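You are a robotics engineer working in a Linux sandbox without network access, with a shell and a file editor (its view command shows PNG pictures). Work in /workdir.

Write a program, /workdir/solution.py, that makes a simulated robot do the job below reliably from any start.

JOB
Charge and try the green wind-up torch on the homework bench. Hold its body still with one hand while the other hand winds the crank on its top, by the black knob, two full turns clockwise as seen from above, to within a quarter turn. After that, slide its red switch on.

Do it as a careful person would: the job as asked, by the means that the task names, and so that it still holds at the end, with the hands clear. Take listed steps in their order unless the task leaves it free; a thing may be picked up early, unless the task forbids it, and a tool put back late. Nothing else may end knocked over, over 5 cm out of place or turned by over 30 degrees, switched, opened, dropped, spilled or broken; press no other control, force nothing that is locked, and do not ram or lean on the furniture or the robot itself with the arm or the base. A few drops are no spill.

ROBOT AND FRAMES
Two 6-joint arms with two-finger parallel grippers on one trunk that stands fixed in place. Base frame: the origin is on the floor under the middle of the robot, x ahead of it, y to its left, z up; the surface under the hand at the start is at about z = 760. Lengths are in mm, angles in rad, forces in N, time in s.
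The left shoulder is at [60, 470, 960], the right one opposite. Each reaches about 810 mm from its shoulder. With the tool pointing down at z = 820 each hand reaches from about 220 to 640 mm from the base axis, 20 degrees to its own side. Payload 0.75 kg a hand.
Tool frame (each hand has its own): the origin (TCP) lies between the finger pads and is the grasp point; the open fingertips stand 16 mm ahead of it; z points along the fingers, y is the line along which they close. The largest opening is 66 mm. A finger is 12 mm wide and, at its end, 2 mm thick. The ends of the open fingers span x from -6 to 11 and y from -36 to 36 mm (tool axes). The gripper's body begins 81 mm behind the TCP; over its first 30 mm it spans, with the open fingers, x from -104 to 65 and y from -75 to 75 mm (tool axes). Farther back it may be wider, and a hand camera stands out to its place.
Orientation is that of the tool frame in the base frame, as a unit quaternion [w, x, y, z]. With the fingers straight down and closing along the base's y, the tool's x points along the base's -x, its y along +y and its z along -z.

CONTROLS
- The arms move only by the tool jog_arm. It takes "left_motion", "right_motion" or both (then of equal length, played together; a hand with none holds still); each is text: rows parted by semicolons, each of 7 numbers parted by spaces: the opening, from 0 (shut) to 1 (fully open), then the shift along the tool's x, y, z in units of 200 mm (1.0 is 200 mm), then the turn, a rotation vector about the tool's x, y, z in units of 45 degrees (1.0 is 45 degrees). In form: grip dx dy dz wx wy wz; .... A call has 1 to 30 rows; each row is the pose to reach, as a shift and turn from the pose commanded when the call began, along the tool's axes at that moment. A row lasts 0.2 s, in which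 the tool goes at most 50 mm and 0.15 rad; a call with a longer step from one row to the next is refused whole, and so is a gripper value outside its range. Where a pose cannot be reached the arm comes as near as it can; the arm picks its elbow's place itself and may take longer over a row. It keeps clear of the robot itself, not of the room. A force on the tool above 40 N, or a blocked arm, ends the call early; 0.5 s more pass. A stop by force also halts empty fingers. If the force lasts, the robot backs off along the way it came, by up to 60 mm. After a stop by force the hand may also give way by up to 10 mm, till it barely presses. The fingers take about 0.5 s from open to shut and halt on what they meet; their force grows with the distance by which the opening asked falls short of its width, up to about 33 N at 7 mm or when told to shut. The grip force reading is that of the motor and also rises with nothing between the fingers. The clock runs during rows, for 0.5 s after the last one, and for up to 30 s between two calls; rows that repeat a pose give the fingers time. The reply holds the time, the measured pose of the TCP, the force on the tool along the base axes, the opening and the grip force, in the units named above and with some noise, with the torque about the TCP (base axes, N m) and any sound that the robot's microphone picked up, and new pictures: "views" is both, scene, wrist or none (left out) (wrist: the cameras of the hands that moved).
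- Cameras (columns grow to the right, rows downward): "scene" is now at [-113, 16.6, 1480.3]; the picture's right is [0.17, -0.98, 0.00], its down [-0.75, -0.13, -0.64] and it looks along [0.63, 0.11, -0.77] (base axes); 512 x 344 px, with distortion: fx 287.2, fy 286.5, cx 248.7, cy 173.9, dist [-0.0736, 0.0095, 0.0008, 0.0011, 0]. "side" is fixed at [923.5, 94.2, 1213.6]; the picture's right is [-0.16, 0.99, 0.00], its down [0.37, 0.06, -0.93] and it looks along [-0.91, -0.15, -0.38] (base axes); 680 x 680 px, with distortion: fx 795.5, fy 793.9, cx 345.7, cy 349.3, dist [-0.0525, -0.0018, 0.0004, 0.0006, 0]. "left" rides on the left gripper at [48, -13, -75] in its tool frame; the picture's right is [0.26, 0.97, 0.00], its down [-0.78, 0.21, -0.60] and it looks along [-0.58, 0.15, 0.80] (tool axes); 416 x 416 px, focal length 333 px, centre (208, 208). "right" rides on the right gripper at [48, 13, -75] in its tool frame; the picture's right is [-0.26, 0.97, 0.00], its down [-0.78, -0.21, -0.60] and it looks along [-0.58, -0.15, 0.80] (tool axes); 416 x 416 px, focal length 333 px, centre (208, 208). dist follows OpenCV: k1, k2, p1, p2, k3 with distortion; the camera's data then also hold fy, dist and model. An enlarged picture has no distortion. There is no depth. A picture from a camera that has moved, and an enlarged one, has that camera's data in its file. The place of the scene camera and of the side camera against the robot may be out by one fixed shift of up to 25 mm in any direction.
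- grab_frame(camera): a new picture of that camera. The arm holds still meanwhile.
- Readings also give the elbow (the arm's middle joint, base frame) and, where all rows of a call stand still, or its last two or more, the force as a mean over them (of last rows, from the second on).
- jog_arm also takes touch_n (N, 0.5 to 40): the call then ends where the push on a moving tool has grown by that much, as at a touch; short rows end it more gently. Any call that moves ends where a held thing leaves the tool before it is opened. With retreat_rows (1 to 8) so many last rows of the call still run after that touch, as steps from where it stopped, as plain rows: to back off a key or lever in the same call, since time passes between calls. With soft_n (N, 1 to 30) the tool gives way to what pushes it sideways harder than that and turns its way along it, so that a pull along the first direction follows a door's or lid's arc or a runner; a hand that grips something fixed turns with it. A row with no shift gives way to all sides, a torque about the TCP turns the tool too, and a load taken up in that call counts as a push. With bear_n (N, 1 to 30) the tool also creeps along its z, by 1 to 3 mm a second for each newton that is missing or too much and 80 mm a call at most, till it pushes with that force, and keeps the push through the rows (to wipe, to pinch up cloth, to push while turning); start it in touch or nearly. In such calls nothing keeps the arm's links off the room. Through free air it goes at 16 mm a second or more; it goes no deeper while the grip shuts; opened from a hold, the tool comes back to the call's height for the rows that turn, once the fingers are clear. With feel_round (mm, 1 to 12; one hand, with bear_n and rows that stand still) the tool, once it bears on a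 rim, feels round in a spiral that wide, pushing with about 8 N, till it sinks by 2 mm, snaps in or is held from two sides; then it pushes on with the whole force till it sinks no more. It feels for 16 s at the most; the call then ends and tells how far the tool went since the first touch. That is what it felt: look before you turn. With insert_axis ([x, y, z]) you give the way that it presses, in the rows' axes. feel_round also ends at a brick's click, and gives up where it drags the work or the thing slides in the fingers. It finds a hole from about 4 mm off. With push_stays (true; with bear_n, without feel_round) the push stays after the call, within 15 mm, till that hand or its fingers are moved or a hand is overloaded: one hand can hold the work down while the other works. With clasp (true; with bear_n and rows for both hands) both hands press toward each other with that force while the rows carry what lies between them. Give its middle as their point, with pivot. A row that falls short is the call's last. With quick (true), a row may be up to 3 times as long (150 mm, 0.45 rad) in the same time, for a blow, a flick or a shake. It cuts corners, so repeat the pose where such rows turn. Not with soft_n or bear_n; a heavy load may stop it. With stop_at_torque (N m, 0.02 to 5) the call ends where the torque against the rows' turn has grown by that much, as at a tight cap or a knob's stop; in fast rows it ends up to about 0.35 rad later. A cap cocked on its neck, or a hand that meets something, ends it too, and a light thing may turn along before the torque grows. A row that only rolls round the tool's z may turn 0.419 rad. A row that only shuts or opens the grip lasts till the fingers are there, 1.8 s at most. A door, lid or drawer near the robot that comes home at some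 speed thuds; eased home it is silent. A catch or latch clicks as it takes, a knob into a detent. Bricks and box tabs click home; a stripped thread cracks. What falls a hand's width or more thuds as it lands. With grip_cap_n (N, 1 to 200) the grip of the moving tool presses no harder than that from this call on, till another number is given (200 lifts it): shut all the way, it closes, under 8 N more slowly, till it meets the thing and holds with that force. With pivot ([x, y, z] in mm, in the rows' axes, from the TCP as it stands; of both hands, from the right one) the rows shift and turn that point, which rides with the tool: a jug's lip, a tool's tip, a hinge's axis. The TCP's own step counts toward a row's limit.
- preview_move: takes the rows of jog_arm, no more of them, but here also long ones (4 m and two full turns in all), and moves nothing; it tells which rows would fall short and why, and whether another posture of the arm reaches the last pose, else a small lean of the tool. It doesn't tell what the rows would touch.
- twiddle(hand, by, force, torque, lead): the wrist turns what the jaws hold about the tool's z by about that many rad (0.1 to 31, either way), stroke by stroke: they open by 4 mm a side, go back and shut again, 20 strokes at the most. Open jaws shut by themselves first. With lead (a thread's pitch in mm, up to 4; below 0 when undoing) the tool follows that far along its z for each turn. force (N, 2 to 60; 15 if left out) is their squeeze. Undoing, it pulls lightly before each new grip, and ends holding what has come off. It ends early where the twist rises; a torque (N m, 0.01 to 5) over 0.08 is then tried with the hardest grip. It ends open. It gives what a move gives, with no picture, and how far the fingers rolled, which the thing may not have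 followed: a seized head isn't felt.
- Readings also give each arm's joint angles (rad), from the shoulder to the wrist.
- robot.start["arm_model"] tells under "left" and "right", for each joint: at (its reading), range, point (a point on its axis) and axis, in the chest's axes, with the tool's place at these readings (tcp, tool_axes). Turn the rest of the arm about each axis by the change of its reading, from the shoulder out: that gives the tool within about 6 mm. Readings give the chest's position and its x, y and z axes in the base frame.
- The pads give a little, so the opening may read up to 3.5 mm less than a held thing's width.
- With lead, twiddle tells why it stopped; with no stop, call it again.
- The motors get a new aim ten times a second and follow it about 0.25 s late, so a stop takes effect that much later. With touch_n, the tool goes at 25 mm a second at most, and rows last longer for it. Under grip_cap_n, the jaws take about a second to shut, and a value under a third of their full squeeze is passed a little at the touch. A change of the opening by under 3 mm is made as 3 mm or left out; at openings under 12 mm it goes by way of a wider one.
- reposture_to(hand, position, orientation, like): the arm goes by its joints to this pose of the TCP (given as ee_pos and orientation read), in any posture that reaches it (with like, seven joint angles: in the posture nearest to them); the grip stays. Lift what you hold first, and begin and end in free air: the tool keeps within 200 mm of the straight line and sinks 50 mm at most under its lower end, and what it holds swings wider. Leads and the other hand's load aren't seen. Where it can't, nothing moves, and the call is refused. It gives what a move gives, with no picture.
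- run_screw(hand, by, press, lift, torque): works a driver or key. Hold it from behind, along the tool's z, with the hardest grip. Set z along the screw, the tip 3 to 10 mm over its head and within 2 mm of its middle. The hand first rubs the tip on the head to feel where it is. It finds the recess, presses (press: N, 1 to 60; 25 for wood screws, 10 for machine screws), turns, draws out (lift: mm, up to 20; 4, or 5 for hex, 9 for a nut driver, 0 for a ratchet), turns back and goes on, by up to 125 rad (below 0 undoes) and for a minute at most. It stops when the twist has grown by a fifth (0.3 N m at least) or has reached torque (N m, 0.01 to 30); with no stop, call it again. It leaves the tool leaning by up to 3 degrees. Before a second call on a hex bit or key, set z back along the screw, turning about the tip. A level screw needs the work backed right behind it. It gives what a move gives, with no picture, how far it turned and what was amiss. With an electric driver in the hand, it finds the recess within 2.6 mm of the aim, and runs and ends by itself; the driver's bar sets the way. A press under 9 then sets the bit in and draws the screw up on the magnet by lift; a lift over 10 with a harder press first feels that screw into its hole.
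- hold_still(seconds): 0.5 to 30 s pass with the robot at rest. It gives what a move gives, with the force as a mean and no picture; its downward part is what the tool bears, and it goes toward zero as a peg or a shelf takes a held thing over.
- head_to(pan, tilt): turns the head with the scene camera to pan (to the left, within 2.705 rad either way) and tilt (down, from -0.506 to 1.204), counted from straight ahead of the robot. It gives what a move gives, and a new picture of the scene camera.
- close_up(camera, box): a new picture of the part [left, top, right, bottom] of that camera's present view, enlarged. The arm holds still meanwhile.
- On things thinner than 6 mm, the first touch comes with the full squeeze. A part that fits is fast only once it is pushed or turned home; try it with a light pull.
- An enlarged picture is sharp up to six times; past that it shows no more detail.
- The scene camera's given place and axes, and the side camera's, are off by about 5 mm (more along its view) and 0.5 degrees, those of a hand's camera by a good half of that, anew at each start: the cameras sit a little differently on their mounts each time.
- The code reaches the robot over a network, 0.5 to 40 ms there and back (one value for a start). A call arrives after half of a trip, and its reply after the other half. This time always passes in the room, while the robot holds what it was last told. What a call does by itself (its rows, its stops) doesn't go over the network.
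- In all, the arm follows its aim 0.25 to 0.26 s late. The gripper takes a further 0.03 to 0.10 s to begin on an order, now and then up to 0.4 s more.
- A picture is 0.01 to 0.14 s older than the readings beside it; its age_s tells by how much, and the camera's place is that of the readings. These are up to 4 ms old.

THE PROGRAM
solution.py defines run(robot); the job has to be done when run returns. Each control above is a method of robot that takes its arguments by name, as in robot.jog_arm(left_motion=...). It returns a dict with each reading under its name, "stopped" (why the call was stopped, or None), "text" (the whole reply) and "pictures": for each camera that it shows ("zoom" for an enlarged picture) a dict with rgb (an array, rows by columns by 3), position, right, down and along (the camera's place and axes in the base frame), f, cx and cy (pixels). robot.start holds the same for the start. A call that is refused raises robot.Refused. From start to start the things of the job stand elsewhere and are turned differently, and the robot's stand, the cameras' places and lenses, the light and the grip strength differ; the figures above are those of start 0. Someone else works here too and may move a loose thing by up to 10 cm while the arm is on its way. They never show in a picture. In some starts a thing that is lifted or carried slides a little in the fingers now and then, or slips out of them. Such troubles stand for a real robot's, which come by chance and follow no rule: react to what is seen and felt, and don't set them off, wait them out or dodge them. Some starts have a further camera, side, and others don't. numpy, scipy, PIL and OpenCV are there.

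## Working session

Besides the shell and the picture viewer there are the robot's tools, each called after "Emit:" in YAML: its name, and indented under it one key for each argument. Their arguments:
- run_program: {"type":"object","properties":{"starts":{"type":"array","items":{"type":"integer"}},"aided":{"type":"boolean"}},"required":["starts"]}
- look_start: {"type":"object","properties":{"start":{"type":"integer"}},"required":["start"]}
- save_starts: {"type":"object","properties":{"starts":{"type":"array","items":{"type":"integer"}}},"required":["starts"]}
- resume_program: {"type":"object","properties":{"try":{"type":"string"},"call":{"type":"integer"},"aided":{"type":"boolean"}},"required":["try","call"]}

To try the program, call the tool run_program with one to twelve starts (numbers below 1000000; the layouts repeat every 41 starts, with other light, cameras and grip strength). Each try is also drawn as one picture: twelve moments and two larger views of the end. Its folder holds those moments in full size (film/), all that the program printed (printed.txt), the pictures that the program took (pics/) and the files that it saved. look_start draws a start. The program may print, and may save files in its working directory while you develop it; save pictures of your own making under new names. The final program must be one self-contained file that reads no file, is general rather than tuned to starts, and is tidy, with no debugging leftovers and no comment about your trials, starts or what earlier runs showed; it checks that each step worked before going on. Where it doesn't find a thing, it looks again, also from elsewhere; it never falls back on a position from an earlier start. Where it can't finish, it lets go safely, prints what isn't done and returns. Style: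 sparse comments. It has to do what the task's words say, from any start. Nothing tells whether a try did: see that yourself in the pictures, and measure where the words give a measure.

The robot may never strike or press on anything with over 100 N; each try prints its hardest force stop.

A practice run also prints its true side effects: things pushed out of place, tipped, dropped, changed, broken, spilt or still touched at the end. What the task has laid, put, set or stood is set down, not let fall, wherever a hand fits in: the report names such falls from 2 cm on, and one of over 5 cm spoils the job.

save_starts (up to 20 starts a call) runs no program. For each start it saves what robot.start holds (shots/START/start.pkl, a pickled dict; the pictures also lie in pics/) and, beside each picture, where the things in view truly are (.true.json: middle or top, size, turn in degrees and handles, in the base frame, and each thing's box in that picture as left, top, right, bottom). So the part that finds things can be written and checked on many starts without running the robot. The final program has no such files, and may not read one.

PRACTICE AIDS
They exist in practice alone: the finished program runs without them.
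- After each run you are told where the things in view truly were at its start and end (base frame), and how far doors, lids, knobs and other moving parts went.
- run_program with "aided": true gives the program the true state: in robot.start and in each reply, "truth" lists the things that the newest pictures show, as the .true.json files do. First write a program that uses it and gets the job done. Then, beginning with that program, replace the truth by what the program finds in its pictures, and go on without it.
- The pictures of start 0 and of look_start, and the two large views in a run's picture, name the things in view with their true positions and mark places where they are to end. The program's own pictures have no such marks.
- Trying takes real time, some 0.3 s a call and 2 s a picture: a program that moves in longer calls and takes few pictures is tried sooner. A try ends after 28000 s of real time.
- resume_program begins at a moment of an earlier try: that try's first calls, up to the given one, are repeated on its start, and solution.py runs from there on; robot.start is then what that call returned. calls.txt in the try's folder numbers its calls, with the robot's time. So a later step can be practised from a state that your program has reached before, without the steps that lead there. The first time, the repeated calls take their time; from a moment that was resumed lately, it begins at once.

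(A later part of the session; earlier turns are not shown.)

```bash
cd /workdir && cat src/40_job.py; cat dev/hooks.py; cat dev/mk.sh
```

```text
# ---------------------------------------------------------------- the job

ANY_YAW, SAME_YAW = rad(np.arange(0, 360, 10)), rad(np.arange(-20, 21, 10))
HEAD_POSES = [(0.0, 0.85), (-0.5, 0.8), (0.5, 0.8), (0.0, 0.6), (0.0, 1.05), (-1.0, 0.85), (1.0, 0.85)]
# How far off the torch may be in height, tilt, crank angle and switch travel, at a first look and at later ones.
FIRST_LOOK, NEAR_LOOK, CRANK_LOOK, SWITCH_LOOK = (8, 3, 8, 0.5), (3, 1, 4, 0.5), (3, 1, 40, 0.5), (4, 2, 4, 8)
WINDING, WINDING_SLACK, STROKE = rad(732), rad(8), rad(60)
ABOVE_KNOB = 40.0
HOLD_DOWN, CRANK_FORCE, SWITCH_FORCES = 20.0, 20.0, (9.0, 18.0, 27.0)


class Job:
    def __init__(self, robot):
        self.rig = Rig(robot)
        self.arms = self.rig.arms
        self.bench = self.torch = self.crank = self.crank_goal = None
        self.slide, self.wound = 0.0, False
        self.holder = self.held = None

    def left_to_do(self):
        return "the switch is not on" if self.wound else "the crank is not wound two turns and the switch is not on"

    def do(self):
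        self.find_cameras()
        for attempts_left in range(5, -1, -1):
            try:
                front, rear = self.take_hold()
                if not self.wound:
                    self.wind(rear)
                self.change_hands(front, rear)
                return self.switch_on(front)
            except Setback:
                if not attempts_left:
                    raise
                self.let_go()

    # ---- looking

    def find_cameras(self):
        for hand, arm in self.arms.items():
            offset = mount_offset(View(self.rig.robot.start["pictures"][hand]), arm.read(), arm.gap())
            arm.park()
            if offset is None:
                offset = mount_offset(View(self.rig.picture(hand)), arm.read(), arm.gap())
            if offset is not None:
                arm.mount = offset

    def note_crank(self, angle):
        self.crank = angle if self.crank is None else self.crank + wrap(angle - self.crank)

    def survey(self):
        """Find the torch and map the bench with the head camera, the hands out of the way."""
        for arm in self.arms.values():
            arm.park()
        for pan, tilt in HEAD_POSES:
            scene = self.rig.scene(pan, tilt)
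            for place in green_places(scene)[:3]:
                guess = Sighting(lying(*place[:2], 0), 0, self.slide)
                seen = search(self.rig.zoom(scene, place), guess, 45, ANY_YAW, (1, 0.3, 180, 8))
                if seen:
                    self.torch, self.bench = levelled(seen.frame), Bench(scene, seen)
                    self.note_crank(seen.crank)
                    return
        raise Unfinished("the torch is not in sight")

    def sight(self, arm, reach=12, slack=NEAR_LOOK):
        """Look for the torch with a hand's camera, and bring the hand's and the torch's place into agreement."""
        view = self.rig.view(self.rig.picture(arm.hand), arm.hand)
        seen = search(view, Sighting(self.torch, self.crank, self.slide), reach + 20, SAME_YAW, slack)
        if seen is None or apart(levelled(seen.frame), self.torch)[0] > reach:
            return None
        if self.holder is None:
            self.torch = levelled(seen.frame)
        arm.correct(self.torch @ np.linalg.inv(seen.frame) @ arm.tool())
        if seen.shows_crank():
            self.note_crank(seen.crank)
        return seen

    def inspect(self, arm, grip):
        """Bring a hand over a grip and find the torch from there, or else from a little higher."""
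        arm.rise(110)
        arm.swing(self.torch @ vantage(grip))
        arm.limber()
        seen = self.sight(arm, 45, FIRST_LOOK)
        if seen is None and self.holder is not None:
            arm.move(self.torch @ raised(vantage(grip), 30))
            seen = self.sight(arm, 45, FIRST_LOOK)
        return seen

    # ---- gripping

    def grasp(self, arm, grip, slant=0.0):
        """Lower the open hand and grip the body; False if the torch is no longer there or something is in the way."""
        for height in (80, 38):
            hover = pose(position=(slant * height, 0, height)) @ grip
            arm.move(self.torch @ hover)
            if not self.sight(arm):
                break
            arm.settle(self.torch @ hover, 3)
        else:
            if arm.move(self.torch @ grip, 8) and arm.settle(self.torch @ grip, 2) < 6:
                arm.grip(0)
                if self.has_body(arm):
                    return True
        self.release(arm)
        return False

    @staticmethod
    def has_body(arm):
        return abs(arm.gap() - BODY_WIDTH + 1) < 4

    def hold_down(self, arm):
        self.holder = arm
        self.sight(arm)
        self.rig.send({arm: [arm.slack(), arm.brace(HOLD_DOWN / 2), arm.brace(HOLD_DOWN)]})
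        self.held = np.linalg.inv(arm.tool()) @ self.torch

    def follow_holder(self):
        if not self.has_body(self.holder):
            raise Setback("the torch slipped from the holding hand")
        self.torch = levelled(self.holder.tool() @ self.held)

    def release(self, arm):
        if arm.opening < 1:
            self.rig.send({arm: [arm.slack()]})
            arm.grip(66)
        if self.holder is arm:
            self.holder = None
        arm.rise(110)

    def let_go(self):
        for arm in sorted(self.arms.values(), key=lambda arm: arm is self.holder):
            self.release(arm)
            arm.park()

    def carry(self, arm, grip, goal):
        """Move the gripped torch just above the bench to a goal and set it down."""
        count = steps_needed(self.torch, goal, 12, 0.06) + 1
        way = way_between(self.torch, goal, np.arange(1, count + 1) / count)
        lifted = raised(grip, LIFT)
        arm.move(self.torch @ lifted, 6)
        arm.settle(self.torch @ lifted, 5)
        for first in range(0, count, 8):
            done = arm.drive([arm.joints_for(frame @ lifted) for frame in way[first:first + 8]], learn=False)
            if not (done and self.has_body(arm)):
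                break
        self.torch = levelled(arm.tool() @ np.linalg.inv(grip))
        arm.move(self.torch @ raised(grip, -3), 4, learn=False)
        self.release(arm)

    def choose_grip(self, leeway):
        """The hand and grip to use now, and where to carry the torch first if the hands lack room where it lies."""
        here = self.torch[None]
        if self.bench.fitness(here)[0] > self.bench.fitness(PLACES).max() - leeway and work_room(here)[0] > 0.02:
            return front_hand(self.torch), FRONT_GRIP, None
        plan = plan_carry(self.bench, self.torch, itertools.product(HANDS, carrying_grips(self.crank)))
        if plan is None:
            raise Unfinished("the torch lies out of reach")
        return plan[1:]

    def take_hold(self):
        """Have one hand hold the front of the body, at a place where both hands can work; gives both arms."""
        found = None
        for attempt in range(10):
            surveyed = not found
            if surveyed:
                self.survey()
            hand, grip, goal = self.choose_grip(0.06 + 0.02 * attempt)
            arm, other, expected = self.arms[hand], self.arms[OTHER[hand]], self.torch
            other.park()
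            found = self.inspect(arm, grip)
            if found and surveyed:
                # The hand's camera places the torch better than the head's; the map shifts with it.
                self.bench.origin += self.torch[:2, 3] - expected[:2, 3]
                if goal is not None:
                    goal = (plan_carry(self.bench, self.torch, [(hand, grip)]) or [goal])[-1]
            found = found and self.grasp(arm, grip)
            if found and goal is None:
                self.hold_down(arm)
                return arm, other
            if found:
                self.carry(arm, grip, goal)
        raise Unfinished("the torch could not be taken hold of")

    def change_hands(self, front, rear):
        self.release(rear)
        if not (self.inspect(rear, REAR_GRIP) and self.grasp(rear, REAR_GRIP, slant=0.25)):
            raise Setback("the torch could not be gripped at its crank end")
        self.hold_down(rear)
        self.release(front)

    # ---- working on the held torch

    def labour(self, arm, poses, forces):
        """Drive a hand against expected forces, all in the torch's frame, while the holder takes up the reaction."""
        poses, forces = self.torch @ np.array(poses), np.array(forces) @ self.torch[:3, :3].T
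        path = [arm.joints_for(p) for p in poses]
        spots = apply(np.linalg.inv(self.holder.tool()) @ poses, PAD)[:, 0]
        done = self.rig.send({arm: arm.commands(path, [arm.lead(q, force) for q, force in zip(path, forces)]),
                              self.holder: [self.holder.brace(HOLD_DOWN, -f, spot) for f, spot in zip(forces, spots)]})
        self.follow_holder()
        return done

    def ease(self, arm):
        self.rig.send({arm: [arm.slack()], self.holder: [self.holder.brace(HOLD_DOWN)]})
        self.follow_holder()

    def on_torch(self, arm):
        return np.linalg.inv(self.torch) @ arm.tool()

    def rehearse(self, arm):
        """Calibrate the arm by pictures from both ends of two strokes, made in the air above the crank."""
        samples = []
        for crank in (self.crank - np.pi, self.crank):
            poses = plan_stroke(arm.hand, self.torch, crank, STROKE)
            for grip in (poses[-1], poses[0]):
                arm.move(self.torch @ raised(grip, ABOVE_KNOB + 5), 20)
                if self.sight(arm, 20):
                    samples.append((arm.joints(), arm.tool()))
        if len(samples) > 2:
            arm.calibrate(samples)

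    def find_knob(self, arm, height):
        """Turn the open hand for the next stroke, around the knob or above it, and see where the crank stands."""
        arm.move(self.torch @ raised(plan_stroke(arm.hand, self.torch, self.crank, STROKE)[0], height), 25)
        seen = self.sight(arm, 15, CRANK_LOOK)
        return seen and seen.shows_crank()

    def stroke(self, arm, around, force):
        """Grip the knob and wind it on with a force; gives how far the hand fell short, or None if it missed the knob."""
        poses = plan_stroke(arm.hand, self.torch, self.crank, self.crank - self.crank_goal)
        if not around:
            arm.move(self.torch @ raised(poses[0], ABOVE_KNOB), 20)
            arm.settle(self.torch @ raised(poses[0], ABOVE_KNOB), 3)
        arm.move(self.torch @ poses[0], 25 if around else 8)
        if arm.settle(self.torch @ poses[0], 2) > 5:
            return None
        self.ease(arm)
        short = None
        if abs(arm.grip(0) - KNOB_WIDTH + 1) < 3:
            angles = np.array([crank_under(p) for p in poses[1:]])
            self.labour(arm, poses[1:], force * np.c_[np.sin(angles), -np.cos(angles), 0 * angles])
            self.note_crank(crank_under(self.on_torch(arm)))
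            short = THROW * wrap(self.crank - angles[-1])
            self.ease(arm)
        arm.grip(50)
        return short

    def wind(self, arm):
        if not self.inspect(arm, raised(REAR_GRIP, 20)):
            raise Setback("the winding hand's camera does not find the torch")
        self.rehearse(arm)
        force, around, reached, idle = 4.0, False, np.inf, 0
        while idle < 8:
            short, idle = None, idle + 1
            if self.find_knob(arm, 3 if around else ABOVE_KNOB + 5 * idle):
                if self.crank_goal is None:
                    self.crank_goal = self.crank - WINDING
                if self.crank < self.crank_goal + WINDING_SLACK:
                    self.wound = True
                    return
                if self.crank < reached - rad(5):
                    reached, idle = self.crank, 0
                short = self.stroke(arm, around, force)
            around = short is not None
            if around:
                force = np.clip(force + 0.35 * np.clip(short, -8, 8), 0, CRANK_FORCE)
            else:
                arm.rise(KNOB_TOP + 35)
        raise Setback("the crank does not go round")

    def push_switch(self, arm, most):
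        """Push the switch along, harder only while it doesn't give, up to its end or a greatest force."""
        force, travel = 0.0, -np.inf
        for _ in range(20):
            before, travel = travel, self.on_torch(arm)[0, 3] - thumb(SWITCH_FACE, 0)[0, 3]
            if travel - before < 2:
                if force >= most or before > SWITCH_TRAVEL - 0.5:
                    break
                force += 3
            if travel > SWITCH_TRAVEL + 5:
                break
            poses = [thumb(SWITCH_FACE + travel + step, 0) for step in (2.5, 5)]
            if not self.labour(arm, poses, [(force, 0, 0)] * 2):
                break
        self.ease(arm)

    def switch_on(self, arm):
        start = thumb(SWITCH_FACE - 8, 0)
        for most in SWITCH_FORCES + (None,):
            arm.move(self.torch @ raised(start, 50))
            seen = self.sight(arm, 20, SWITCH_LOOK)
            if not (seen and seen.shows("switch", 8, 0.4)):
                raise Setback("the switch is not in sight")
            self.slide = np.clip(seen.slide, 0, SWITCH_TRAVEL)
            if self.slide > SWITCH_TRAVEL - 1:
                return
            if most is None:
                raise Setback("the switch does not slide")
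            arm.grip(3)
            arm.move(self.torch @ raised(start, 20), 8)
            arm.settle(self.torch @ raised(start, 20), 2)
            arm.move(self.torch @ start, 4, learn=False)
            self.push_switch(arm, most)
            arm.move(self.torch @ raised(start, 30), 8)
            arm.grip(66)


def run(robot):
    job = Job(robot)
    try:
        job.do()
    except (Unfinished, Setback, robot.Refused) as reason:
        print(f"Not done: {job.left_to_do()} ({reason}).")
    job.let_go()

# ======== development hooks
import pickle, time
np.set_printoptions(precision=1, suppress=True, linewidth=220)
LOG = []; MOVES = []
def _draw(view, s, k=2):
    im = np.clip(view.rgb, 0, 255).astype(np.uint8)[..., ::-1].copy()
    im[view.hidden] = im[view.hidden] // 2 + np.array([50, 0, 50], np.uint8)
    im = cv2.resize(im, None, fx=k, fy=k, interpolation=cv2.INTER_CUBIC)
    if s is not None:
        for n, P in torch_parts(s.frame, s.crank, s.slide).items():
            uv = view.project(view.facing(P))
            H = cv2.convexHull(np.round((uv * k + (k - 1) / 2) * 16).astype(np.int32))
            cv2.polylines(im, [H], True, (255, 255, 0), 1, cv2.LINE_AA, 4)
    return im
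def _truth(reply):
    t = {x['name']: x for x in reply.get('truth') or []}
    out = ''
    if 'wind-up torch' in t:
        x = t['wind-up torch']; out += ' T %s yaw %s tilt %s' % (x['centre'], x['yaw'], x['tilt'])
    if 'torch crank' in t: out += ' crank %s' % t['torch crank']['now']
    if 'wind-up torch switch' in t: out += ' sw %s' % t['wind-up torch switch']['now']
    return out
_send = Rig.send
def send(rig, paths):
    r = _send(rig, paths); R = rig.reading
    extra = [l for l in R['text'].split('\n') if any(w in l for w in ('reach', 'sound', 'heard', 'stop', 'clear')) and 'stops so far' not in l]
    for self, aims in paths.items():
        print('  %s t=%.1f rows=%d tool=%s lag=%s F=%s gap=%.1f/%.1f %s %s%s' % (self.hand[0], R['t'], len(aims), self.tool()[:3, 3],
          (1000 * (self.joints() - inverse(self.hand, self.aim))).round().astype(int), R[self.hand + '_contact_force'], self.gap(), R[self.hand + '_grasp_force'], R['stopped'] or '', extra or '', _truth(R)))
    MOVES.append({'hands': [a.hand for a in paths], 'aims': {h: a.aim for h, a in rig.arms.items()}, 'tools': {h: a.tool() for h, a in rig.arms.items()}, 'reply': {k: v for k, v in R.items() if k != 'pictures'}})
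    return r
Rig.send = send
_search = search
def search(view, *a):
    t0 = time.process_time(); s = _search(view, *a); n = len(LOG)
    LOG.append((dict(view.__dict__), (dict(a[0].__dict__),) + a[1:])); cv2.imwrite('fit%02d.jpg' % n, _draw(view, s, 1.5))
    if s is None: print('FIT', n, None)
    else: print('FIT', n, s.frame[:3, 3], 'yaw %.1f' % np.degrees(heading(s.frame)), 'tilt', np.degrees(s.frame[:2, 2]), 'crank %.1f slide %.1f' % (np.degrees(wrap(s.crank)), s.slide), list(s.matched.values()), list(s.sought.values()), s.doubt, 'g %.2f %.2f' % (s.green_inside, s.green_around), '%.1fs' % (time.process_time() - t0))
    return s
_run = run
def run(robot):
    try: _run(robot)
    finally:
        for d, a in LOG: d['rgb'] = d['rgb'].astype(np.uint8)
        pickle.dump(LOG, open('log.pkl', 'wb')); pickle.dump(MOVES, open('moves.pkl', 'wb'))
_labour = Job.labour
def labour(self, arm, poses, forces):
    r = _labour(self, arm, poses, forces)
    print('    LABOUR f=%.1f' % np.linalg.norm(forces[-1]), 'err', self.on_torch(arm)[:3, 3] - poses[-1][:3, 3], 'torch', self.torch[:2, 3], '%.1f' % np.degrees(heading(self.torch)), 'crank %.0f' % (-90 - np.degrees(self.crank)) if not self.wound else 'travel %.1f' % (self.on_torch(arm)[0, 3] - thumb(SWITCH_FACE, 0)[0, 3]), _truth(self.rig.reading))
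    if SIDE and self.wound and 'side' in self.rig.robot.start['pictures']:
        v = View(self.rig.robot.start['pictures']['side']); c = v.project(apply(self.torch, SWITCH)[0])
        self.rig.robot.close_up(camera='side', box=[int(x) for x in np.r_[c - 60, c + 60]])
    return r
Job.labour = labour
SIDE = False
_limber = Arm.limber
def limber(self):
    _limber(self); print('    LAGS', self.hand, (self.lag * 1000).round().astype(int).tolist())
Arm.limber = limber
_cal = Arm.calibrate
def calibrate(self, s):
    _cal(self, s); print('    BIAS', self.hand, np.degrees(self.bias), len(s))
Arm.calibrate = calibrate
for _name in ('survey', 'inspect', 'grasp', 'release', 'carry', 'wind', 'switch_on', 'let_go', 'sight', 'rehearse', 'change_hands', 'push_switch'):
    def _wrap(name, f):
        def g(self, *a, **k):
            if name != 'sight': print('>>', name, *[x.hand for x in a if isinstance(x, Arm)], *['%s/%.0f/%.0f' % (x[:3, 3], np.degrees(heading(x)), np.degrees(np.arcsin(x[2, 0]))) for x in a if isinstance(x, np.ndarray)])
            try: r = f(self, *a, **k)
            except Setback as e:
                print('!! SETBACK', name, e); raise
            if name == 'sight': print('    corr', a[0].hand, a[0].offset, np.degrees(rotvec(a[0].twist))) if r else print('!! NOSIGHT')
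            return r
        return g
    setattr(Job, _name, _wrap(_name, getattr(Job, _name)))
cd /workdir; cat src/*.py dev/hooks.py > solution.py && python3 -B -c "import solution"
```

Emit:
run_program:
  starts: [0,2]
  aided: true

```text
start 0: the program ran to its end; ended at 334 s after 283 calls; force stops 0; side effects: none; picture: runs/018_start0/film.png
truly, at the start (base frame, mm): wind-up torch middle [385.0, -29.0, 782.0], turned -162.0 degrees; torch crank middle [341.0, -19.0, 823.0], turned to -0.0 degrees (shut 0.0, open 360.0); wind-up torch switch middle [425.0, -12.0, 811.0], slid to 0.0 (shut 0.0, open 14.0); reading award middle [430.0, -300.0, 760.0], its own corners [[360.0, -408.0, 760.0], [508.0, -402.0, 760.0], [500.0, -192.0, 760.0], [352.0, -198.0, 760.0]], 100% lying open; rubber stamp middle [615.0, -140.0, 794.0], turned -85.0 degrees
truly, at the end (base frame, mm): wind-up torch middle [419.0, -32.0, 782.0], turned 88.0 degrees; torch crank middle [443.0, 1.0, 823.0], turned to 732.1 degrees (shut 0.0, open 360.0); wind-up torch switch middle [422.0, -61.0, 811.0], slid to 14.0 (shut 0.0, open 14.0); reading award middle [430.0, -300.0, 760.0], its own corners [[360.0, -408.0, 760.0], [508.0, -402.0, 760.0], [500.0, -192.0, 760.0], [352.0, -198.0, 760.0]], 100% lying open; battery tester key middle [605.0, 373.0, 779.0], slid to -0.0 (shut 0.0, open 2.0); battery tester middle [625.0, 405.0, 775.0], turned -90.0 degrees; big pink eraser middle [615.0, -435.0, 769.0], turned -82.0 degrees; calculator plus key middle [608.0, 528.0, 776.0], slid to -0.0 (shut 0.0, open 2.0); hundreds rod bottom bead middle [595.0, -555.0, 781.0], slid to -0.0 (shut 0.0, open 23.0)
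truly, parts that move: torch crank turns from 0 (shut) to 360 (open) degrees: -0 at the start, -0 to 732.1 on the way, 732.1 at the end; wind-up torch switch slides from 0 (shut) to 14 (open) mm: 0 at the start, 0 to 14 on the way, 14 at the end; battery tester key slides from 0 (shut) to 2 (open) mm: -0 at the start, -0 to -0 on the way, -0 at the end; bench right drawer slides from 0 (shut) to 328 (open) mm: 0 at the start, 0 to 0 on the way, 0 at the end; bench left drawer slides from 0 (shut) to 328 (open) mm: 0 at the start, 0 to 0 on the way, 0 at the end; label maker power key slides from 0 (shut) to 2 (open) mm: -0 at the start, -0 to -0 on the way, -0 at the end; hundreds rod bottom bead slides from 0 (shut) to 23 (open) mm: -0 at the start, -0 to -0 on the way, -0 at the end; calculator plus key slides from 0 (shut) to 2 (open) mm: -0 at the start, -0 to -0 on the way, -0 at the end
.9] gap=55.0/33.1   T [419.0, -32.0, 782.0] yaw 89.0 tilt 0 crank 732.1 sw 14.0
    LABOUR f=9.0 err [-4.8 -6.9  5.5] torch [407.6 -29.4] 91.7 travel 14.4  T [419.0, -32.0, 782.0] yaw 89.0 tilt 0 crank 732.1 sw 14.0
  r t=313.8 rows=1 tool=[419.8 -77.3 825.3] lag=[-1  9 -4  0  7  0] F=[-10.2, -9.6, -0.2] gap=4.0/0.1   T [419.0, -32.0, 782.0] yaw 89.0 tilt 0 crank 732.1 sw 14.0
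  l t=313.8 rows=1 tool=[405.5  42.  783.9] lag=[  0 -50 -24 -16   7  -3] F=[4.9, -2.5, 20.2] gap=55.0/33.0   T [419.0, -32.0, 782.0] yaw 89.0 tilt 0 crank 732.1 sw 14.0
  r t=315.3 rows=5 tool=[414.6 -99.1 847.6] lag=[  4  31 -13  -4  -5   1] F=[13.2, 11.0, -6.3] gap=4.0/0.1   T [419.0, -32.0, 782.0] yaw 89.0 tilt 0 crank 732.1 sw 14.0
  r t=317.3 rows=3 tool=[414.5 -99.5 847.2] lag=[  3  32 -14  -5  -3   0] F=[1.9, 1.0, 0.7] gap=65.8/0.2   T [419.0, -32.0, 782.0] yaw 89.0 tilt 0 crank 732.1 sw 14.0
  r t=318.2 rows=2 tool=[ 416.7 -101.1  871. ] lag=[ 0 32  0  2  4 -5] F=[0.4, 1.0, -7.0] gap=65.8/0.0   T [419.0, -32.0, 782.0] yaw 89.0 tilt 0 crank 732.1 sw 14.0
FIT 41 [407.1 -28.5 761.1] yaw 91.2 tilt [ 0.3 -1.1] crank -103.3 slide 15.5 [53, 26, 28, 0, 0] [53, 26, 35, 0, 0] [0.2 0.1 0.6 0.4 0.8 0.2 4.  0.5] g 0.88 0.00 0.2s
    corr right [-5.5  4.7  7. ] [ 0.5 -1.7  2.3]
>> let_go
>> release right
  r t=319.4 rows=2 tool=[ 417.8 -100.2  889. ] lag=[-1 32  6  5 -5 -5] F=[-2.4, -1.0, -8.3] gap=65.8/0.1   T [419.0, -32.0, 782.0] yaw 89.0 tilt 0 crank 732.1 sw 14.0
  r t=323.7 rows=18 tool=[ 298.1 -381.8 1081.9] lag=[-13  13  -3  16 -13  -8] F=[11.2, 5.9, 5.2] gap=65.8/0.2   T [419.0, -32.0, 782.0] yaw 89.0 tilt 0 crank 732.1 sw 14.0
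>> release left
  l t=324.7 rows=1 tool=[405.6  42.5 784.7] lag=[  0   5  -1  17   5 -19] F=[-0.5, -0.3, -1.2] gap=55.0/33.1   T [419.0, -32.0, 783.0] yaw 88.0 tilt 0 crank 732.1 sw 14.0
  l t=326.0 rows=3 tool=[405.8  42.4 785. ] lag=[ -1   5  -1  16   2 -16] F=[-5.1, 3.2, -0.7] gap=66.0/0.1   T [419.0, -32.0, 782.0] yaw 88.0 tilt 0 crank 732.1 sw 14.0
  l t=327.7 rows=6 tool=[405.8  43.7 864.9] lag=[  1  35  -9  10  10 -13] F=[-1.8, -0.1, -8.3] gap=66.0/0.0   T [419.0, -32.0, 782.0] yaw 88.0 tilt 0 crank 732.1 sw 14.0
  l t=328.7 rows=2 tool=[408.1  42.8 891.2] lag=[  2  37 -13  11   7 -16] F=[-0.7, 0.4, -8.4] gap=66.0/0.1   T [419.0, -32.0, 782.0] yaw 88.0 tilt 0 crank 732.1 sw 14.0
  l t=334.0 rows=17 tool=[ 300.9  378.  1089.8] lag=[  4  17 -16  -8   1  -2] F=[12.4, -3.2, 5.8] gap=66.0/0.0   T [419.0, -32.0, 782.0] yaw 88.0 tilt 0 crank 732.1 sw 14.0

start 2: the program ran to its end; ended at 325 s after 270 calls; force stops 0; side effects: torch was pushed out of place; picture: runs/018_start2/film.png
truly, at the start (base frame, mm): wind-up torch middle [525.0, -38.0, 782.0], turned -118.0 degrees; torch crank middle [486.0, -61.0, 823.0], turned to 0.0 degrees (shut 0.0, open 360.0); wind-up torch switch middle [542.0, 3.0, 811.0], slid to 0.0 (shut 0.0, open 14.0); reading award middle [380.0, -350.0, 760.0], its own corners [[310.0, -458.0, 760.0], [458.0, -452.0, 760.0], [450.0, -242.0, 760.0], [302.0, -248.0, 760.0]], 100% lying open; rubber stamp middle [565.0, -190.0, 794.0], turned -85.0 degrees
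truly, at the end (base frame, mm): wind-up torch middle [457.0, -4.0, 782.0], turned -101.0 degrees; torch crank middle [429.0, -32.0, 823.0], turned to 733.8 degrees (shut 0.0, open 360.0); wind-up torch switch middle [459.0, 25.0, 811.0], slid to 14.0 (shut 0.0, open 14.0); reading award middle [380.0, -350.0, 760.0], its own corners [[310.0, -458.0, 760.0], [458.0, -452.0, 760.0], [450.0, -242.0, 760.0], [302.0, -248.0, 760.0]], 100% lying open; battery tester key middle [555.0, 323.0, 779.0], slid to -0.0 (shut 0.0, open 2.0); big pink eraser middle [565.0, -485.0, 769.0], turned -82.0 degrees; calculator plus key middle [558.0, 478.0, 776.0], slid to -0.0 (shut 0.0, open 2.0); calculator equals key middle [557.0, 504.0, 776.0], slid to -0.0 (shut 0.0, open 2.0); battery tester middle [575.0, 355.0, 775.0], turned -90.0 degrees; calculator zero key middle [555.0, 530.0, 776.0], slid to -0.0 (shut 0.0, open 2.0); calculator minus key middle [584.0, 479.0, 776.0], slid to -0.0 (shut 0.0, open 2.0); calculator clear key middle [554.0, 556.0, 776.0], slid to -0.0 (shut 0.0, open 2.0); hundreds rod bottom bead middle [545.0, -605.0, 781.0], slid to -0.0 (shut 0.0, open 23.0); rubber stamp middle [565.0, -190.0, 794.0], turned -85.0 degrees; calculator three key middle [583.0, 505.0, 776.0], slid to -0.0 (shut 0.0, open 2.0); reading log pad middle [620.0, -345.0, 764.0], turned -92.0 degrees
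truly, parts that move: torch crank turns from 0 (shut) to 360 (open) degrees: 0 at the start, -0.3 to 733.8 on the way, 733.8 at the end; wind-up torch switch slides from 0 (shut) to 14 (open) mm: 0 at the start, 0 to 14 on the way, 14 at the end; battery tester key slides from 0 (shut) to 2 (open) mm: -0 at the start, -0 to -0 on the way, -0 at the end; calculator plus key slides from 0 (shut) to 2 (open) mm: -0 at the start, -0 to -0 on the way, -0 at the end; calculator equals key slides from 0 (shut) to 2 (open) mm: -0 at the start, -0 to -0 on the way, -0 at the end; calculator zero key slides from 0 (shut) to 2 (open) mm: -0 at the start, -0 to -0 on the way, -0 at the end; calculator minus key slides from 0 (shut) to 2 (open) mm: -0 at the start, -0 to -0 on the way, -0 at the end; calculator clear key slides from 0 (shut) to 2 (open) mm: -0 at the start, -0 to -0 on the way, -0 at the end
-6.2, -8.7, 20.7] gap=54.9/31.8   T [458.0, -4.0, 782.0] yaw -101.0 tilt 0 crank 733.8 sw 14.0
    LABOUR f=9.0 err [-4.9  5.1  4.8] torch [458.3  -5.5] -102.0 travel 13.1  T [458.0, -4.0, 782.0] yaw -101.0 tilt 0 crank 733.8 sw 14.0
  l t=305.3 rows=1 tool=[469.9  42.5 824. ] lag=[ 2 21 -5 -3  5  0] F=[0.8, 0.1, -3.2] gap=3.8/0.2   T [458.0, -4.0, 782.0] yaw -101.0 tilt 0 crank 733.8 sw 14.0
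  r t=305.3 rows=1 tool=[442.7 -74.3 785.9] lag=[  1 -48 -28   4   9   1] F=[4.1, 4.3, 19.1] gap=54.9/31.2   T [458.0, -4.0, 782.0] yaw -101.0 tilt 0 crank 733.8 sw 14.0
  l t=306.8 rows=5 tool=[468.5  64.5 849.5] lag=[-2 33 -7 -3 -6 -3] F=[18.7, -15.5, -5.5] gap=3.8/0.0   T [458.0, -4.0, 782.0] yaw -101.0 tilt 0 crank 733.8 sw 14.0
  l t=308.4 rows=3 tool=[467.   65.4 849.7] lag=[-1 32 -6 -6  3  1] F=[15.2, -11.9, -3.2] gap=66.1/0.1   T [458.0, -4.0, 782.0] yaw -101.0 tilt 0 crank 733.8 sw 14.0
  l t=309.3 rows=2 tool=[468.   65.1 867.6] lag=[ 0 39 -1 -8  5  5] F=[-3.8, 1.6, -9.3] gap=66.1/0.0   T [458.0, -4.0, 782.0] yaw -101.0 tilt 0 crank 733.8 sw 14.0
FIT 42 [457.8  -5.6 760.6] yaw -102.0 tilt [0.2 0.1] crank -100.7 slide 13.8 [53, 16, 35, 0, 0] [53, 25, 36, 0, 0] [0.2 0.1 0.6 0.4 0.8 0.2 4.  0.4] g 0.88 0.00 0.2s
    corr left [-0.4 -4.4  2.2] [ 0.6 -0.9  1.5]
>> let_go
>> release left
  l t=310.5 rows=2 tool=[468.1  64.9 890.5] lag=[ 0 39 -4 -8  7  4] F=[-3.1, 1.3, -8.5] gap=66.1/0.1   T [457.0, -4.0, 782.0] yaw -101.0 tilt 0 crank 733.8 sw 14.0
  l t=314.8 rows=18 tool=[ 299.5  382.5 1086.3] lag=[ 18  11  -3 -22  -7  16] F=[10.9, -4.5, 6.6] gap=66.1/0.1   T [457.0, -4.0, 782.0] yaw -101.0 tilt 0 crank 733.8 sw 14.0
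>> release right
  r t=315.5 rows=1 tool=[442.6 -74.3 786.1] lag=[  0  12  -7 -14   6  10] F=[-7.9, -6.8, 2.7] gap=54.9/31.3   T [457.0, -4.0, 782.0] yaw -101.0 tilt 0 crank 733.8 sw 14.0
  r t=316.8 rows=3 tool=[442.3 -73.7 786.2] lag=[  1  12  -8 -15   7  10] F=[-8.0, -7.0, 0.5] gap=66.1/0.0   T [457.0, -4.0, 782.0] yaw -101.0 tilt 0 crank 733.8 sw 14.0
  r t=318.6 rows=6 tool=[441.8 -74.8 868.7] lag=[ 0 33  7  0  3 -5] F=[-3.3, -1.2, -8.7] gap=66.1/0.0   T [457.0, -4.0, 782.0] yaw -101.0 tilt 0 crank 733.8 sw 14.0
  r t=319.5 rows=2 tool=[442.2 -75.2 890.3] lag=[-1 33  6 -1  4 -6] F=[-2.5, -0.4, -9.0] gap=66.1/0.1   T [457.0, -4.0, 782.0] yaw -101.0 tilt 0 crank 733.8 sw 14.0
  r t=324.9 rows=17 tool=[ 300.  -381.3 1081.5] lag=[-13  20 -10  12  -6 -16] F=[13.2, 4.7, 5.5] gap=66.1/0.0   T [457.0, -4.0, 782.0] yaw -101.0 tilt 0 crank 733.8 sw 14.0
```

```bash
cd /workdir && grep -n -E "^>>|!!|FIT|BIAS" runs/018_start2/printed.txt | cut -c1-220 | head -70; echo; awk '/>> carry/,/>> inspect/' runs/018_start2/printed.txt | cut -c1-230 | head -40
```

```text
3:>> survey
4:FIT 0 [537.  -55.7 762.2] yaw -117.5 tilt [-0.7  0.1] crank -88.5 slide -0.0 [56, 14, 19, 14, 0] [66, 14, 21, 26, 0] [0.4 0.7 0.9 0.2 0.3 0.3 1.  0.4] g 0.94 0.00 0.6s
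5:>> inspect right [69.2 -0.  30. ]/-180/20
10:FIT 1 [525.1 -33.1 757.7] yaw -117.6 tilt [-0.5 -0.8] crank -90.8 slide 0.0 [57, 0, 0, 29, 14] [69, 0, 0, 44, 19] [0.2 0.2 0.5 0.4 0.6 0.3 0.9 0.5] g 0.83 0.00 0.2s
12:>> grasp right [69.2 -0.  30. ]/-180/20
14:FIT 2 None
15:!! NOSIGHT
16:>> release right
17:>> survey
20:FIT 3 [468.8 -56.5 762.8] yaw -116.4 tilt [-0.6  0.1] crank -88.7 slide 0.2 [63, 15, 20, 14, 0] [71, 15, 22, 27, 0] [0.4 0.7 0.8 0.2 0.3 0.3 1.  0.4] g 0.94 0.00 0.6s
21:>> inspect right [69.2 -0.  30. ]/-180/20
26:FIT 4 [458.6 -34.  759.2] yaw -116.2 tilt [0.7 1.1] crank -88.9 slide 0.0 [66, 0, 0, 34, 14] [69, 0, 0, 45, 20] [0.1 0.2 0.5 0.3 0.4 0.2 0.6 0.5] g 0.81 0.00 0.2s
28:>> grasp right [69.2 -0.  30. ]/-180/20
30:FIT 5 [459.1 -33.9 760.9] yaw -116.3 tilt [-0.7 -0.5] crank -89.9 slide 0.0 [68, 0, 0, 31, 16] [68, 0, 0, 51, 24] [0.2 0.2 0.4 0.3 0.5 0.2 0.8 0.5] g 0.89 0.00 0.2s
33:FIT 6 [457.4 -33.6 760.2] yaw -116.2 tilt [ 3.6 -1.5] crank -89.0 slide 0.0 [81, 0, 0, 24, 26] [81, 0, 0, 46, 38] [0.1 0.1 0.3 0.3 0.3 0.2 0.4 0.5] g 0.82 0.00 0.2s
38:>> carry right [69.2 -0.  30. ]/-180/20 [455.   0. 760.]/-100/0
42:>> release right
48:>> inspect left [-45.5  -0.   27.1]/0/40
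53:FIT 7 [461.  -3. 760.] yaw -101.6 tilt [0.5 1.4] crank -90.5 slide -0.1 [66, 13, 32, 18, 3] [66, 20, 32, 24, 13] [0.1 0.1 0.4 0.4 0.5 0.1 0.8 0.3] g 0.91 0.00 0.2s
55:>> grasp left [-45.5  -0.   27.1]/0/40
57:FIT 8 [462.5  -2.6 760.4] yaw -101.6 tilt [-0.4 -1.1] crank -90.5 slide 0.2 [78, 24, 35, 24, 10] [78, 24, 37, 36, 23] [0.1 0.1 0.2 0.3 0.3 0.1 0.6 0.3] g 0.92 0.00 0.2s
60:FIT 9 [462.   -3.  761.2] yaw -101.6 tilt [-0.2  0.7] crank -90.5 slide -0.1 [78, 24, 47, 0, 0] [82, 35, 52, 0, 0] [0.1 0.1 0.2 0.2 0.3 0.1 4.  0.2] g 0.86 0.00 0.2s
66:FIT 10 [461.5  -3.5 761.2] yaw -101.5 tilt [-0.4 -0.5] crank -90.5 slide -0.1 [56, 37, 56, 0, 0] [56, 43, 72, 0, 0] [0.1 0.1 0.2 0.2 0.3 0.1 4.  0.2] g 0.84 0.00 0.2s
69:>> wind right
70:>> inspect right [71.5 -0.  47.1]/-180/40
75:FIT 11 [468.4  -0.5 757.8] yaw -98.7 tilt [-3.9  1.6] crank -88.8 slide 0.0 [48, 0, 0, 33, 12] [61, 0, 0, 38, 15] [0.3 0.2 0.8 0.4 0.8 0.2 1.1 0.5] g 0.94 0.00 0.2s
77:>> rehearse right
79:FIT 12 [460.4  -1.  761.6] yaw -101.9 tilt [ 0.3 -1.7] crank -90.0 slide -0.4 [57, 22, 1, 7, 17] [68, 24, 1, 7, 19] [0.1 0.1 0.4 0.6 0.5 0.2 0.9 0.4] g 0.82 0.00 0.2s
82:FIT 13 None
83:!! NOSIGHT
85:FIT 14 [460.3  -5.8 762.9] yaw -101.2 tilt [-0.4  0.7] crank -90.8 slide -0.3 [49, 25, 14, 30, 20] [49, 25, 18, 34, 21] [0.1 0.1 0.2 0.2 0.3 0.1 0.6 0.2] g 0.94 0.00 0.2s
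88:FIT 15 [461.8  -2.6 759.5] yaw -101.4 tilt [ 0.1 -0.4] crank -90.8 slide -0.3 [58, 26, 2, 29, 19] [58, 27, 4, 33, 20] [0.1 0.1 0.4 0.2 0.4 0.1 0.8 0.3] g 0.92 0.00 0.2s
90:    BIAS right [-2.2  0.6  0.6 -0.5 -0.3  0.6] 3
92:FIT 16 [462.1  -3.1 760.4] yaw -101.6 tilt [-0.1 -0.3] crank -91.4 slide -0.4 [60, 23, 0, 30, 19] [60, 28, 0, 34, 21] [0.2 0.1 0.5 0.2 0.5 0.1 0.9 0.3] g 0.92 0.00 0.3s
106:FIT 17 [461.6  -3.1 760.2] yaw -101.5 tilt [0.  0.8] crank -129.5 slide -0.7 [74, 26, 0, 44, 22] [74, 36, 0, 51, 30] [0.1 0.1 0.3 0.3 0.3 0.1 0.6 0.3] g 0.92 0.00 0.3s
119:FIT 18 [461.5  -2.8 759.4] yaw -101.5 tilt [0.2 0.3] crank -168.8 slide -0.9 [83, 23, 1, 40, 8] [86, 34, 7, 49, 28] [0.1 0.1 0.2 0.4 0.1 0.1 0.5 0.2] g 0.90 0.00 0.3s
132:FIT 19 [461.7  -2.9 760.1] yaw -101.3 tilt [0.2 0.4] crank 156.8 slide -1.0 [48, 20, 0, 46, 2] [75, 31, 0, 50, 26] [0.1 0.1 0.3 0.4 0.2 0.1 0.8 0.3] g 0.81 0.00 0.3s
145:FIT 20 [461.6  -3.1 759.6] yaw -101.3 tilt [ 0.8 -0.3] crank 127.4 slide -0.6 [31, 5, 0, 46, 2] [58, 12, 0, 48, 19] [0.2 0.2 0.4 0.4 0.5 0.3 1.5 0.3] g 0.76 0.00 0.3s
158:FIT 21 [461.4  -2.2 760.1] yaw -101.1 tilt [ 0.1 -0. ] crank 88.5 slide 0.0 [39, 0, 0, 47, 0] [66, 0, 0, 50, 9] [0.2 0.4 0.6 0.1 0.8 0.6 1.9 0.5] g 0.75 0.00 0.3s
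171:FIT 22 [461.2  -3.2 760.1] yaw -101.9 tilt [ 0.3 -0.3] crank 49.8 slide 0.0 [39, 0, 0, 41, 0] [71, 0, 0, 49, 9] [0.1 0.4 0.6 0.5 0.6 0.5 1.7 0.5] g 0.77 0.00 0.3s
184:FIT 23 [460.5  -3.6 761.1] yaw -102.6 tilt [-0.2 -0.4] crank 10.1 slide 0.0 [34, 0, 0, 46, 1] [68, 0, 0, 50, 22] [0.2 0.3 0.6 0.8 0.3 0.3 1.5 0.5] g 0.86 0.00 0.3s
199:FIT 24 [460.9  -3.6 760.4] yaw -101.9 tilt [-0.7 -0.1] crank -29.1 slide 0.0 [61, 0, 0, 37, 9] [62, 0, 0, 54, 27] [0.1 0.1 0.3 0.6 0.4 0.2 1.2 0.5] g 0.95 0.00 0.3s
213:FIT 25 [462.1  -4.8 759.5] yaw -101.4 tilt [-0.8  1.3] crank -64.4 slide 0.0 [57, 0, 0, 38, 23] [57, 0, 0, 54, 28] [0.1 0.1 0.5 0.2 0.4 0.2 0.6 0.5] g 0.95 0.00 0.3s
226:FIT 26 [461.7  -3.9 760.7] yaw -101.6 tilt [ 0.2 -0.5] crank -105.6 slide -0.4 [64, 12, 0, 44, 30] [64, 22, 0, 50, 30] [0.1 0.1 0.3 0.2 0.3 0.1 0.5 0.4] g 0.92 0.00 0.3s
239:FIT 27 [461.5  -3.2 760.3] yaw -101.5 tilt [ 0.  -0.2] crank -149.0 slide -0.9 [71, 24, 0, 36, 14] [80, 36, 7, 53, 31] [0.1 0.1 0.3 0.3 0.2 0.1 0.5 0.3] g 0.90 0.00 0.3s
255:FIT 28 [460.2  -4.1 759.6] yaw -101.7 tilt [0.2 0.3] crank 158.5 slide -0.7 [35, 15, 0, 42, 0] [73, 27, 3, 49, 25] [0.1 0.2 0.3 0.5 0.2 0.2 0.9 0.3] g 0.81 0.00 0.3s
268:FIT 29 [459.5  -3.1 759.2] yaw -101.1 tilt [0.8 0.1] crank 118.8 slide 0.0 [31, 0, 0, 45, 0] [58, 10, 0, 49, 18] [0.3 0.4 0.5 0.5 0.8 0.5 2.1 0.5] g 0.75 0.00 0.3s
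281:FIT 30 [458.8  -3.4 760.5] yaw -101.8 tilt [ 0.2 -0.1] crank 81.6 slide 0.0 [38, 0, 0, 43, 0] [65, 0, 0, 49, 7] [0.2 0.4 0.6 0.2 0.8 0.6 1.9 0.5] g 0.75 0.00 0.3s
294:FIT 31 [459.1  -4.3 760.2] yaw -102.0 tilt [ 0.5 -0.2] crank 40.5 slide 0.0 [40, 0, 0, 43, 0] [75, 0, 0, 49, 13] [0.1 0.3 0.6 0.6 0.6 0.4 1.7 0.5] g 0.79 0.00 0.3s
307:FIT 32 [459.4  -3.9 761. ] yaw -102.3 tilt [-0.  -0.6] crank 1.6 slide 0.0 [26, 0, 0, 42, 0] [60, 0, 0, 49, 24] [0.2 0.3 0.5 0.9 0.3 0.4 1.6 0.5] g 0.85 0.00 0.3s
320:FIT 33 [459.4  -4.7 761.1] yaw -102.8 tilt [-0.6 -0.7] crank -36.6 slide 0.0 [62, 0, 0, 44, 21] [62, 0, 0, 50, 29] [0.1 0.1 0.3 0.4 0.3 0.2 0.8 0.5] g 0.96 0.00 0.3s
333:FIT 34 [459.7  -6.1 759.3] yaw -102.0 tilt [-1.3  2.3] crank -69.4 slide 0.0 [57, 0, 0, 40, 17] [57, 0, 0, 57, 27] [0.1 0.1 0.6 0.2 0.4 0.2 0.5 0.5] g 0.94 0.00 0.4s
346:FIT 35 None
347:!! NOSIGHT
350:FIT 36 [460.6  -2.7 761.3] yaw -102.5 tilt [-0.1 -1.7] crank -104.8 slide -0.4 [48, 25, 7, 28, 19] [48, 26, 18, 33, 19] [0.1 0.1 0.2 0.2 0.2 0.1 0.6 0.2] g 0.90 0.00 0.4s
352:>> change_hands left right
353:>> release right
356:>> inspect right [71.5 -0.  27.1]/-180/40
361:FIT 37 [456.1  -6.4 757.2] yaw -101.9 tilt [0.5 1.5] crank -104.1 slide 0.0 [52, 0, 0, 37, 18] [68, 0, 0, 46, 18] [0.3 0.1 0.6 0.4 0.6 0.2 0.8 0.5] g 0.93 0.00 0.2s
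363:>> grasp right [71.5 -0.  27.1]/-180/40
365:FIT 38 [458.8  -4.4 760.3] yaw -102.2 tilt [ 0.3 -0.2] crank -102.5 slide 0.0 [67, 0, 0, 40, 15] [70, 0, 0, 56, 21] [0.1 0.1 0.5 0.3 0.5 0.2 0.6 0.5] g 0.96 0.00 0.2s
368:FIT 39 [457.4  -4.1 761.9] yaw -102.2 tilt [ 2.5 -2.9] crank -100.7 slide 0.0 [83, 0, 0, 24, 33] [83, 0, 0, 46, 33] [0.1 0.1 0.4 0.3 0.4 0.2 0.4 0.5] g 0.92 0.00 0.2s
373:FIT 40 None
374:!! NOSIGHT
376:>> release left
380:>> switch_on left
382:FIT 41 [455.6  -1.3 755.7] yaw -103.5 tilt [1.2 0. ] crank -100.7 slide 1.2 [56, 16, 33, 0, 0] [56, 23, 33, 0, 0] [0.2 0.1 0.6 0.4 0.8 0.1 4.  0.4] g 0.89 0.00 0.2s
389:>> push_switch left
425:FIT 42 [457.8  -5.6 760.6] yaw -102.0 tilt [0.2 0.1] crank -100.7 slide 13.8 [53, 16, 35, 0, 0] [53, 25, 36, 0, 0] [0.2 0.1 0.6 0.4 0.8 0.2 4.  0.4] g 0.88 0.00 0.2s
427:>> let_go

>> carry right [69.2 -0.  30. ]/-180/20 [455.   0. 760.]/-100/0
  r t=41.5 rows=2 tool=[425.4 -97.  802.1] lag=[ 2 31 -5 -2  0  1] F=[15.2, 13.6, -3.4] gap=55.3/32.0   T [457.0, -41.0, 783.0] yaw -115.0 tilt 0 crank -0.3 sw 0.0
  r t=43.2 rows=6 tool=[444.4 -69.9 802.1] lag=[ -1 -12   9  -5   0  11] F=[-16.9, -14.8, 4.2] gap=54.9/32.1   T [459.0, -8.0, 783.0] yaw -100.0 tilt 1 crank -0.3 sw 0.0
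  r t=44.6 rows=4 tool=[448.4 -65.3 801.3] lag=[ -2 -33 -17   6  10  -7] F=[6.9, 3.3, 18.6] gap=54.9/32.1   T [462.0, -3.0, 782.0] yaw -99.0 tilt 0 crank -0.3 sw 0.0
>> release right
  r t=45.3 rows=1 tool=[448.7 -64.9 801.4] lag=[1 9 1 1 0 1] F=[2.3, 1.0, 1.9] gap=54.9/32.0   T [462.0, -3.0, 782.0] yaw -99.0 tilt 0 crank -0.3 sw 0.0
  r t=46.6 rows=3 tool=[449.  -65.  801.2] lag=[ 1 10  0 -2 -1  2] F=[4.7, 3.0, 0.0] gap=66.1/0.1   T [462.0, -3.0, 782.0] yaw -99.0 tilt 0 crank -0.3 sw 0.0
  r t=48.2 rows=5 tool=[448.5 -64.3 867.2] lag=[ 1 36 10  5 -6 -7] F=[-2.3, -2.0, -9.6] gap=66.1/0.1   T [462.0, -3.0, 782.0] yaw -99.0 tilt 0 crank -0.3 sw 0.0
  r t=49.2 rows=2 tool=[448.8 -64.5 891.1] lag=[ 1 35  8  5 -2 -7] F=[-1.8, -1.5, -9.3] gap=66.1/0.1   T [462.0, -3.0, 782.0] yaw -99.0 tilt 0 crank -0.3 sw 0.0
  r t=54.0 rows=21 tool=[ 297.9 -383.3 1084.1] lag=[-11  12  -4  11  -6 -10] F=[12.8, 5.4, 5.5] gap=66.1/0.1   T [462.0, -3.0, 782.0] yaw -99.0 tilt 0 crank -0.3 sw 0.0
>> inspect left [-45.5  -0.   27.1]/0/40
```

View /workdir/runs/018_start2/film.png

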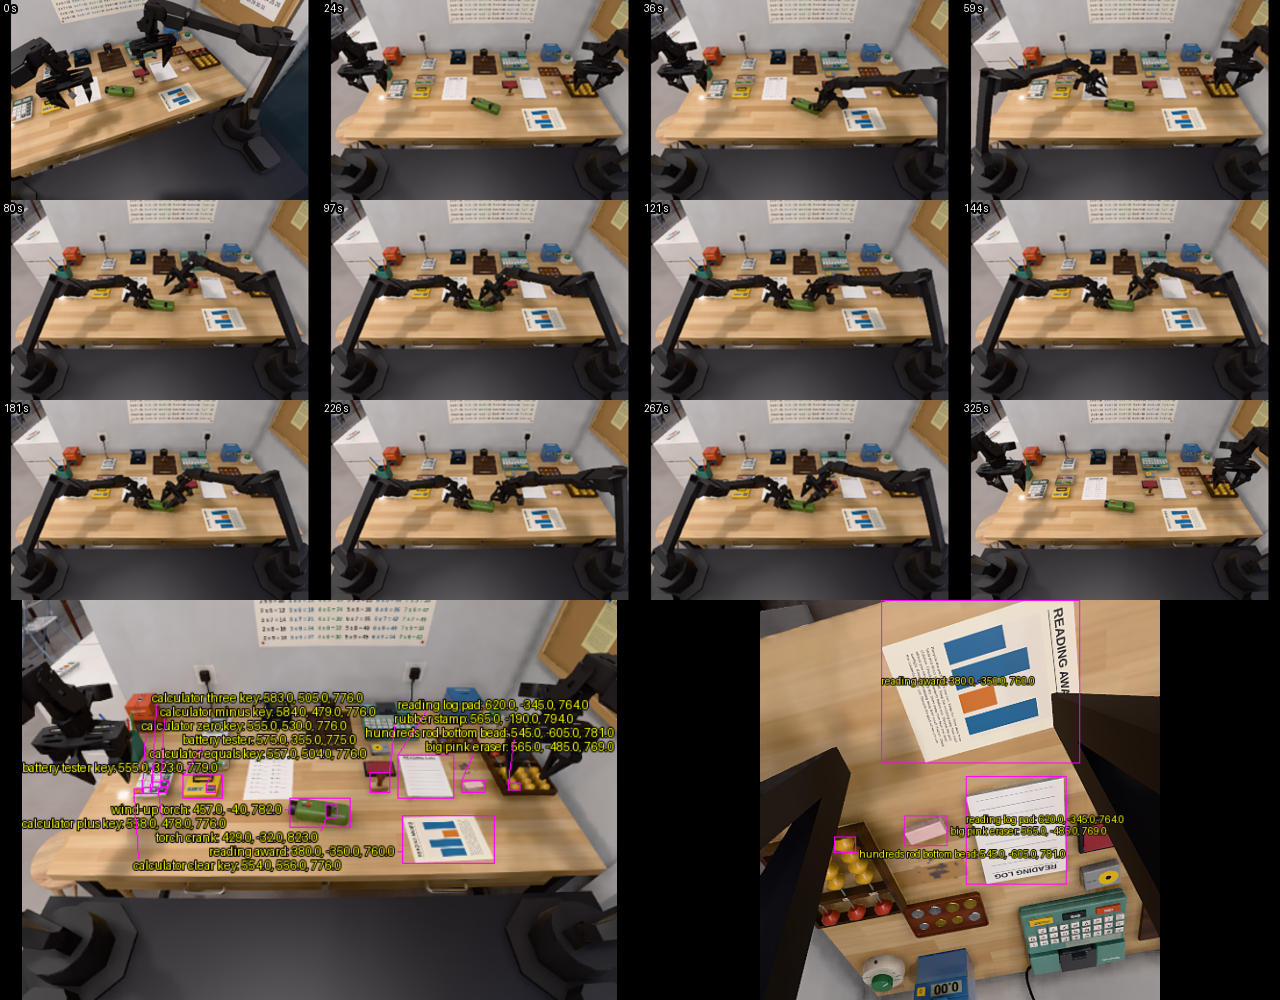

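```bash
cd /workdir && ls runs; ls runs/016_start3; grep -o "T \[[^]]*\] yaw [-0-9.]*" runs/016_start3/printed.txt | uniq | head -30
```

```text
002_start1
005_start0
006_start0
007_start0
008_start1
009_start1
010_start1
011_start1
012_start1
013_start1
014_start1
015_start1
016_start0
016_start2
016_start3
017_start0
017_start2
017_start4
018_start0
018_start2
calls.txt
film
film.png
fit00.jpg
fit01.jpg
fit02.jpg
fit03.jpg
fit04.jpg
fit05.jpg
fit06.jpg
fit07.jpg
fit08.jpg
fit09.jpg
fit10.jpg
fit11.jpg
fit12.jpg
fit13.jpg
fit14.jpg
fit15.jpg
fit16.jpg
fit17.jpg
fit18.jpg
fit19.jpg
fit20.jpg
fit21.jpg
fit22.jpg
fit23.jpg
fit24.jpg
fit25.jpg
fit26.jpg
fit27.jpg
fit28.jpg
fit29.jpg
fit30.jpg
fit31.jpg
fit32.jpg
log.pkl
moves.pkl
pics
printed.txt
solution.py
T [393.0, -39.0, 782.0] yaw 149.0
T [393.0, -40.0, 783.0] yaw 149.0
T [391.0, -43.0, 783.0] yaw 149.0
T [392.0, -31.0, 789.0] yaw 118.0
T [393.0, -21.0, 789.0] yaw 89.0
T [392.0, -23.0, 783.0] yaw 89.0
T [392.0, -23.0, 782.0] yaw 89.0
T [388.0, -21.0, 782.0] yaw 89.0
T [386.0, -20.0, 782.0] yaw 90.0
T [386.0, -20.0, 783.0] yaw 90.0
T [385.0, -19.0, 782.0] yaw 90.0
T [386.0, -20.0, 783.0] yaw 90.0
T [385.0, -20.0, 782.0] yaw 90.0
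T [385.0, -20.0, 783.0] yaw 90.0
T [386.0, -20.0, 783.0] yaw 89.0
T [386.0, -20.0, 782.0] yaw 89.0
T [386.0, -20.0, 782.0] yaw 90.0
T [388.0, -22.0, 782.0] yaw 89.0
T [387.0, -22.0, 782.0] yaw 89.0
T [388.0, -22.0, 782.0] yaw 89.0
T [387.0, -22.0, 783.0] yaw 89.0
T [387.0, -22.0, 782.0] yaw 89.0
T [386.0, -21.0, 782.0] yaw 89.0
T [386.0, -21.0, 783.0] yaw 89.0
T [386.0, -21.0, 782.0] yaw 89.0
T [386.0, -21.0, 782.0] yaw 90.0
T [386.0, -21.0, 783.0] yaw 89.0
T [386.0, -21.0, 782.0] yaw 90.0
T [385.0, -21.0, 782.0] yaw 90.0
T [387.0, -22.0, 783.0] yaw 89.0
```

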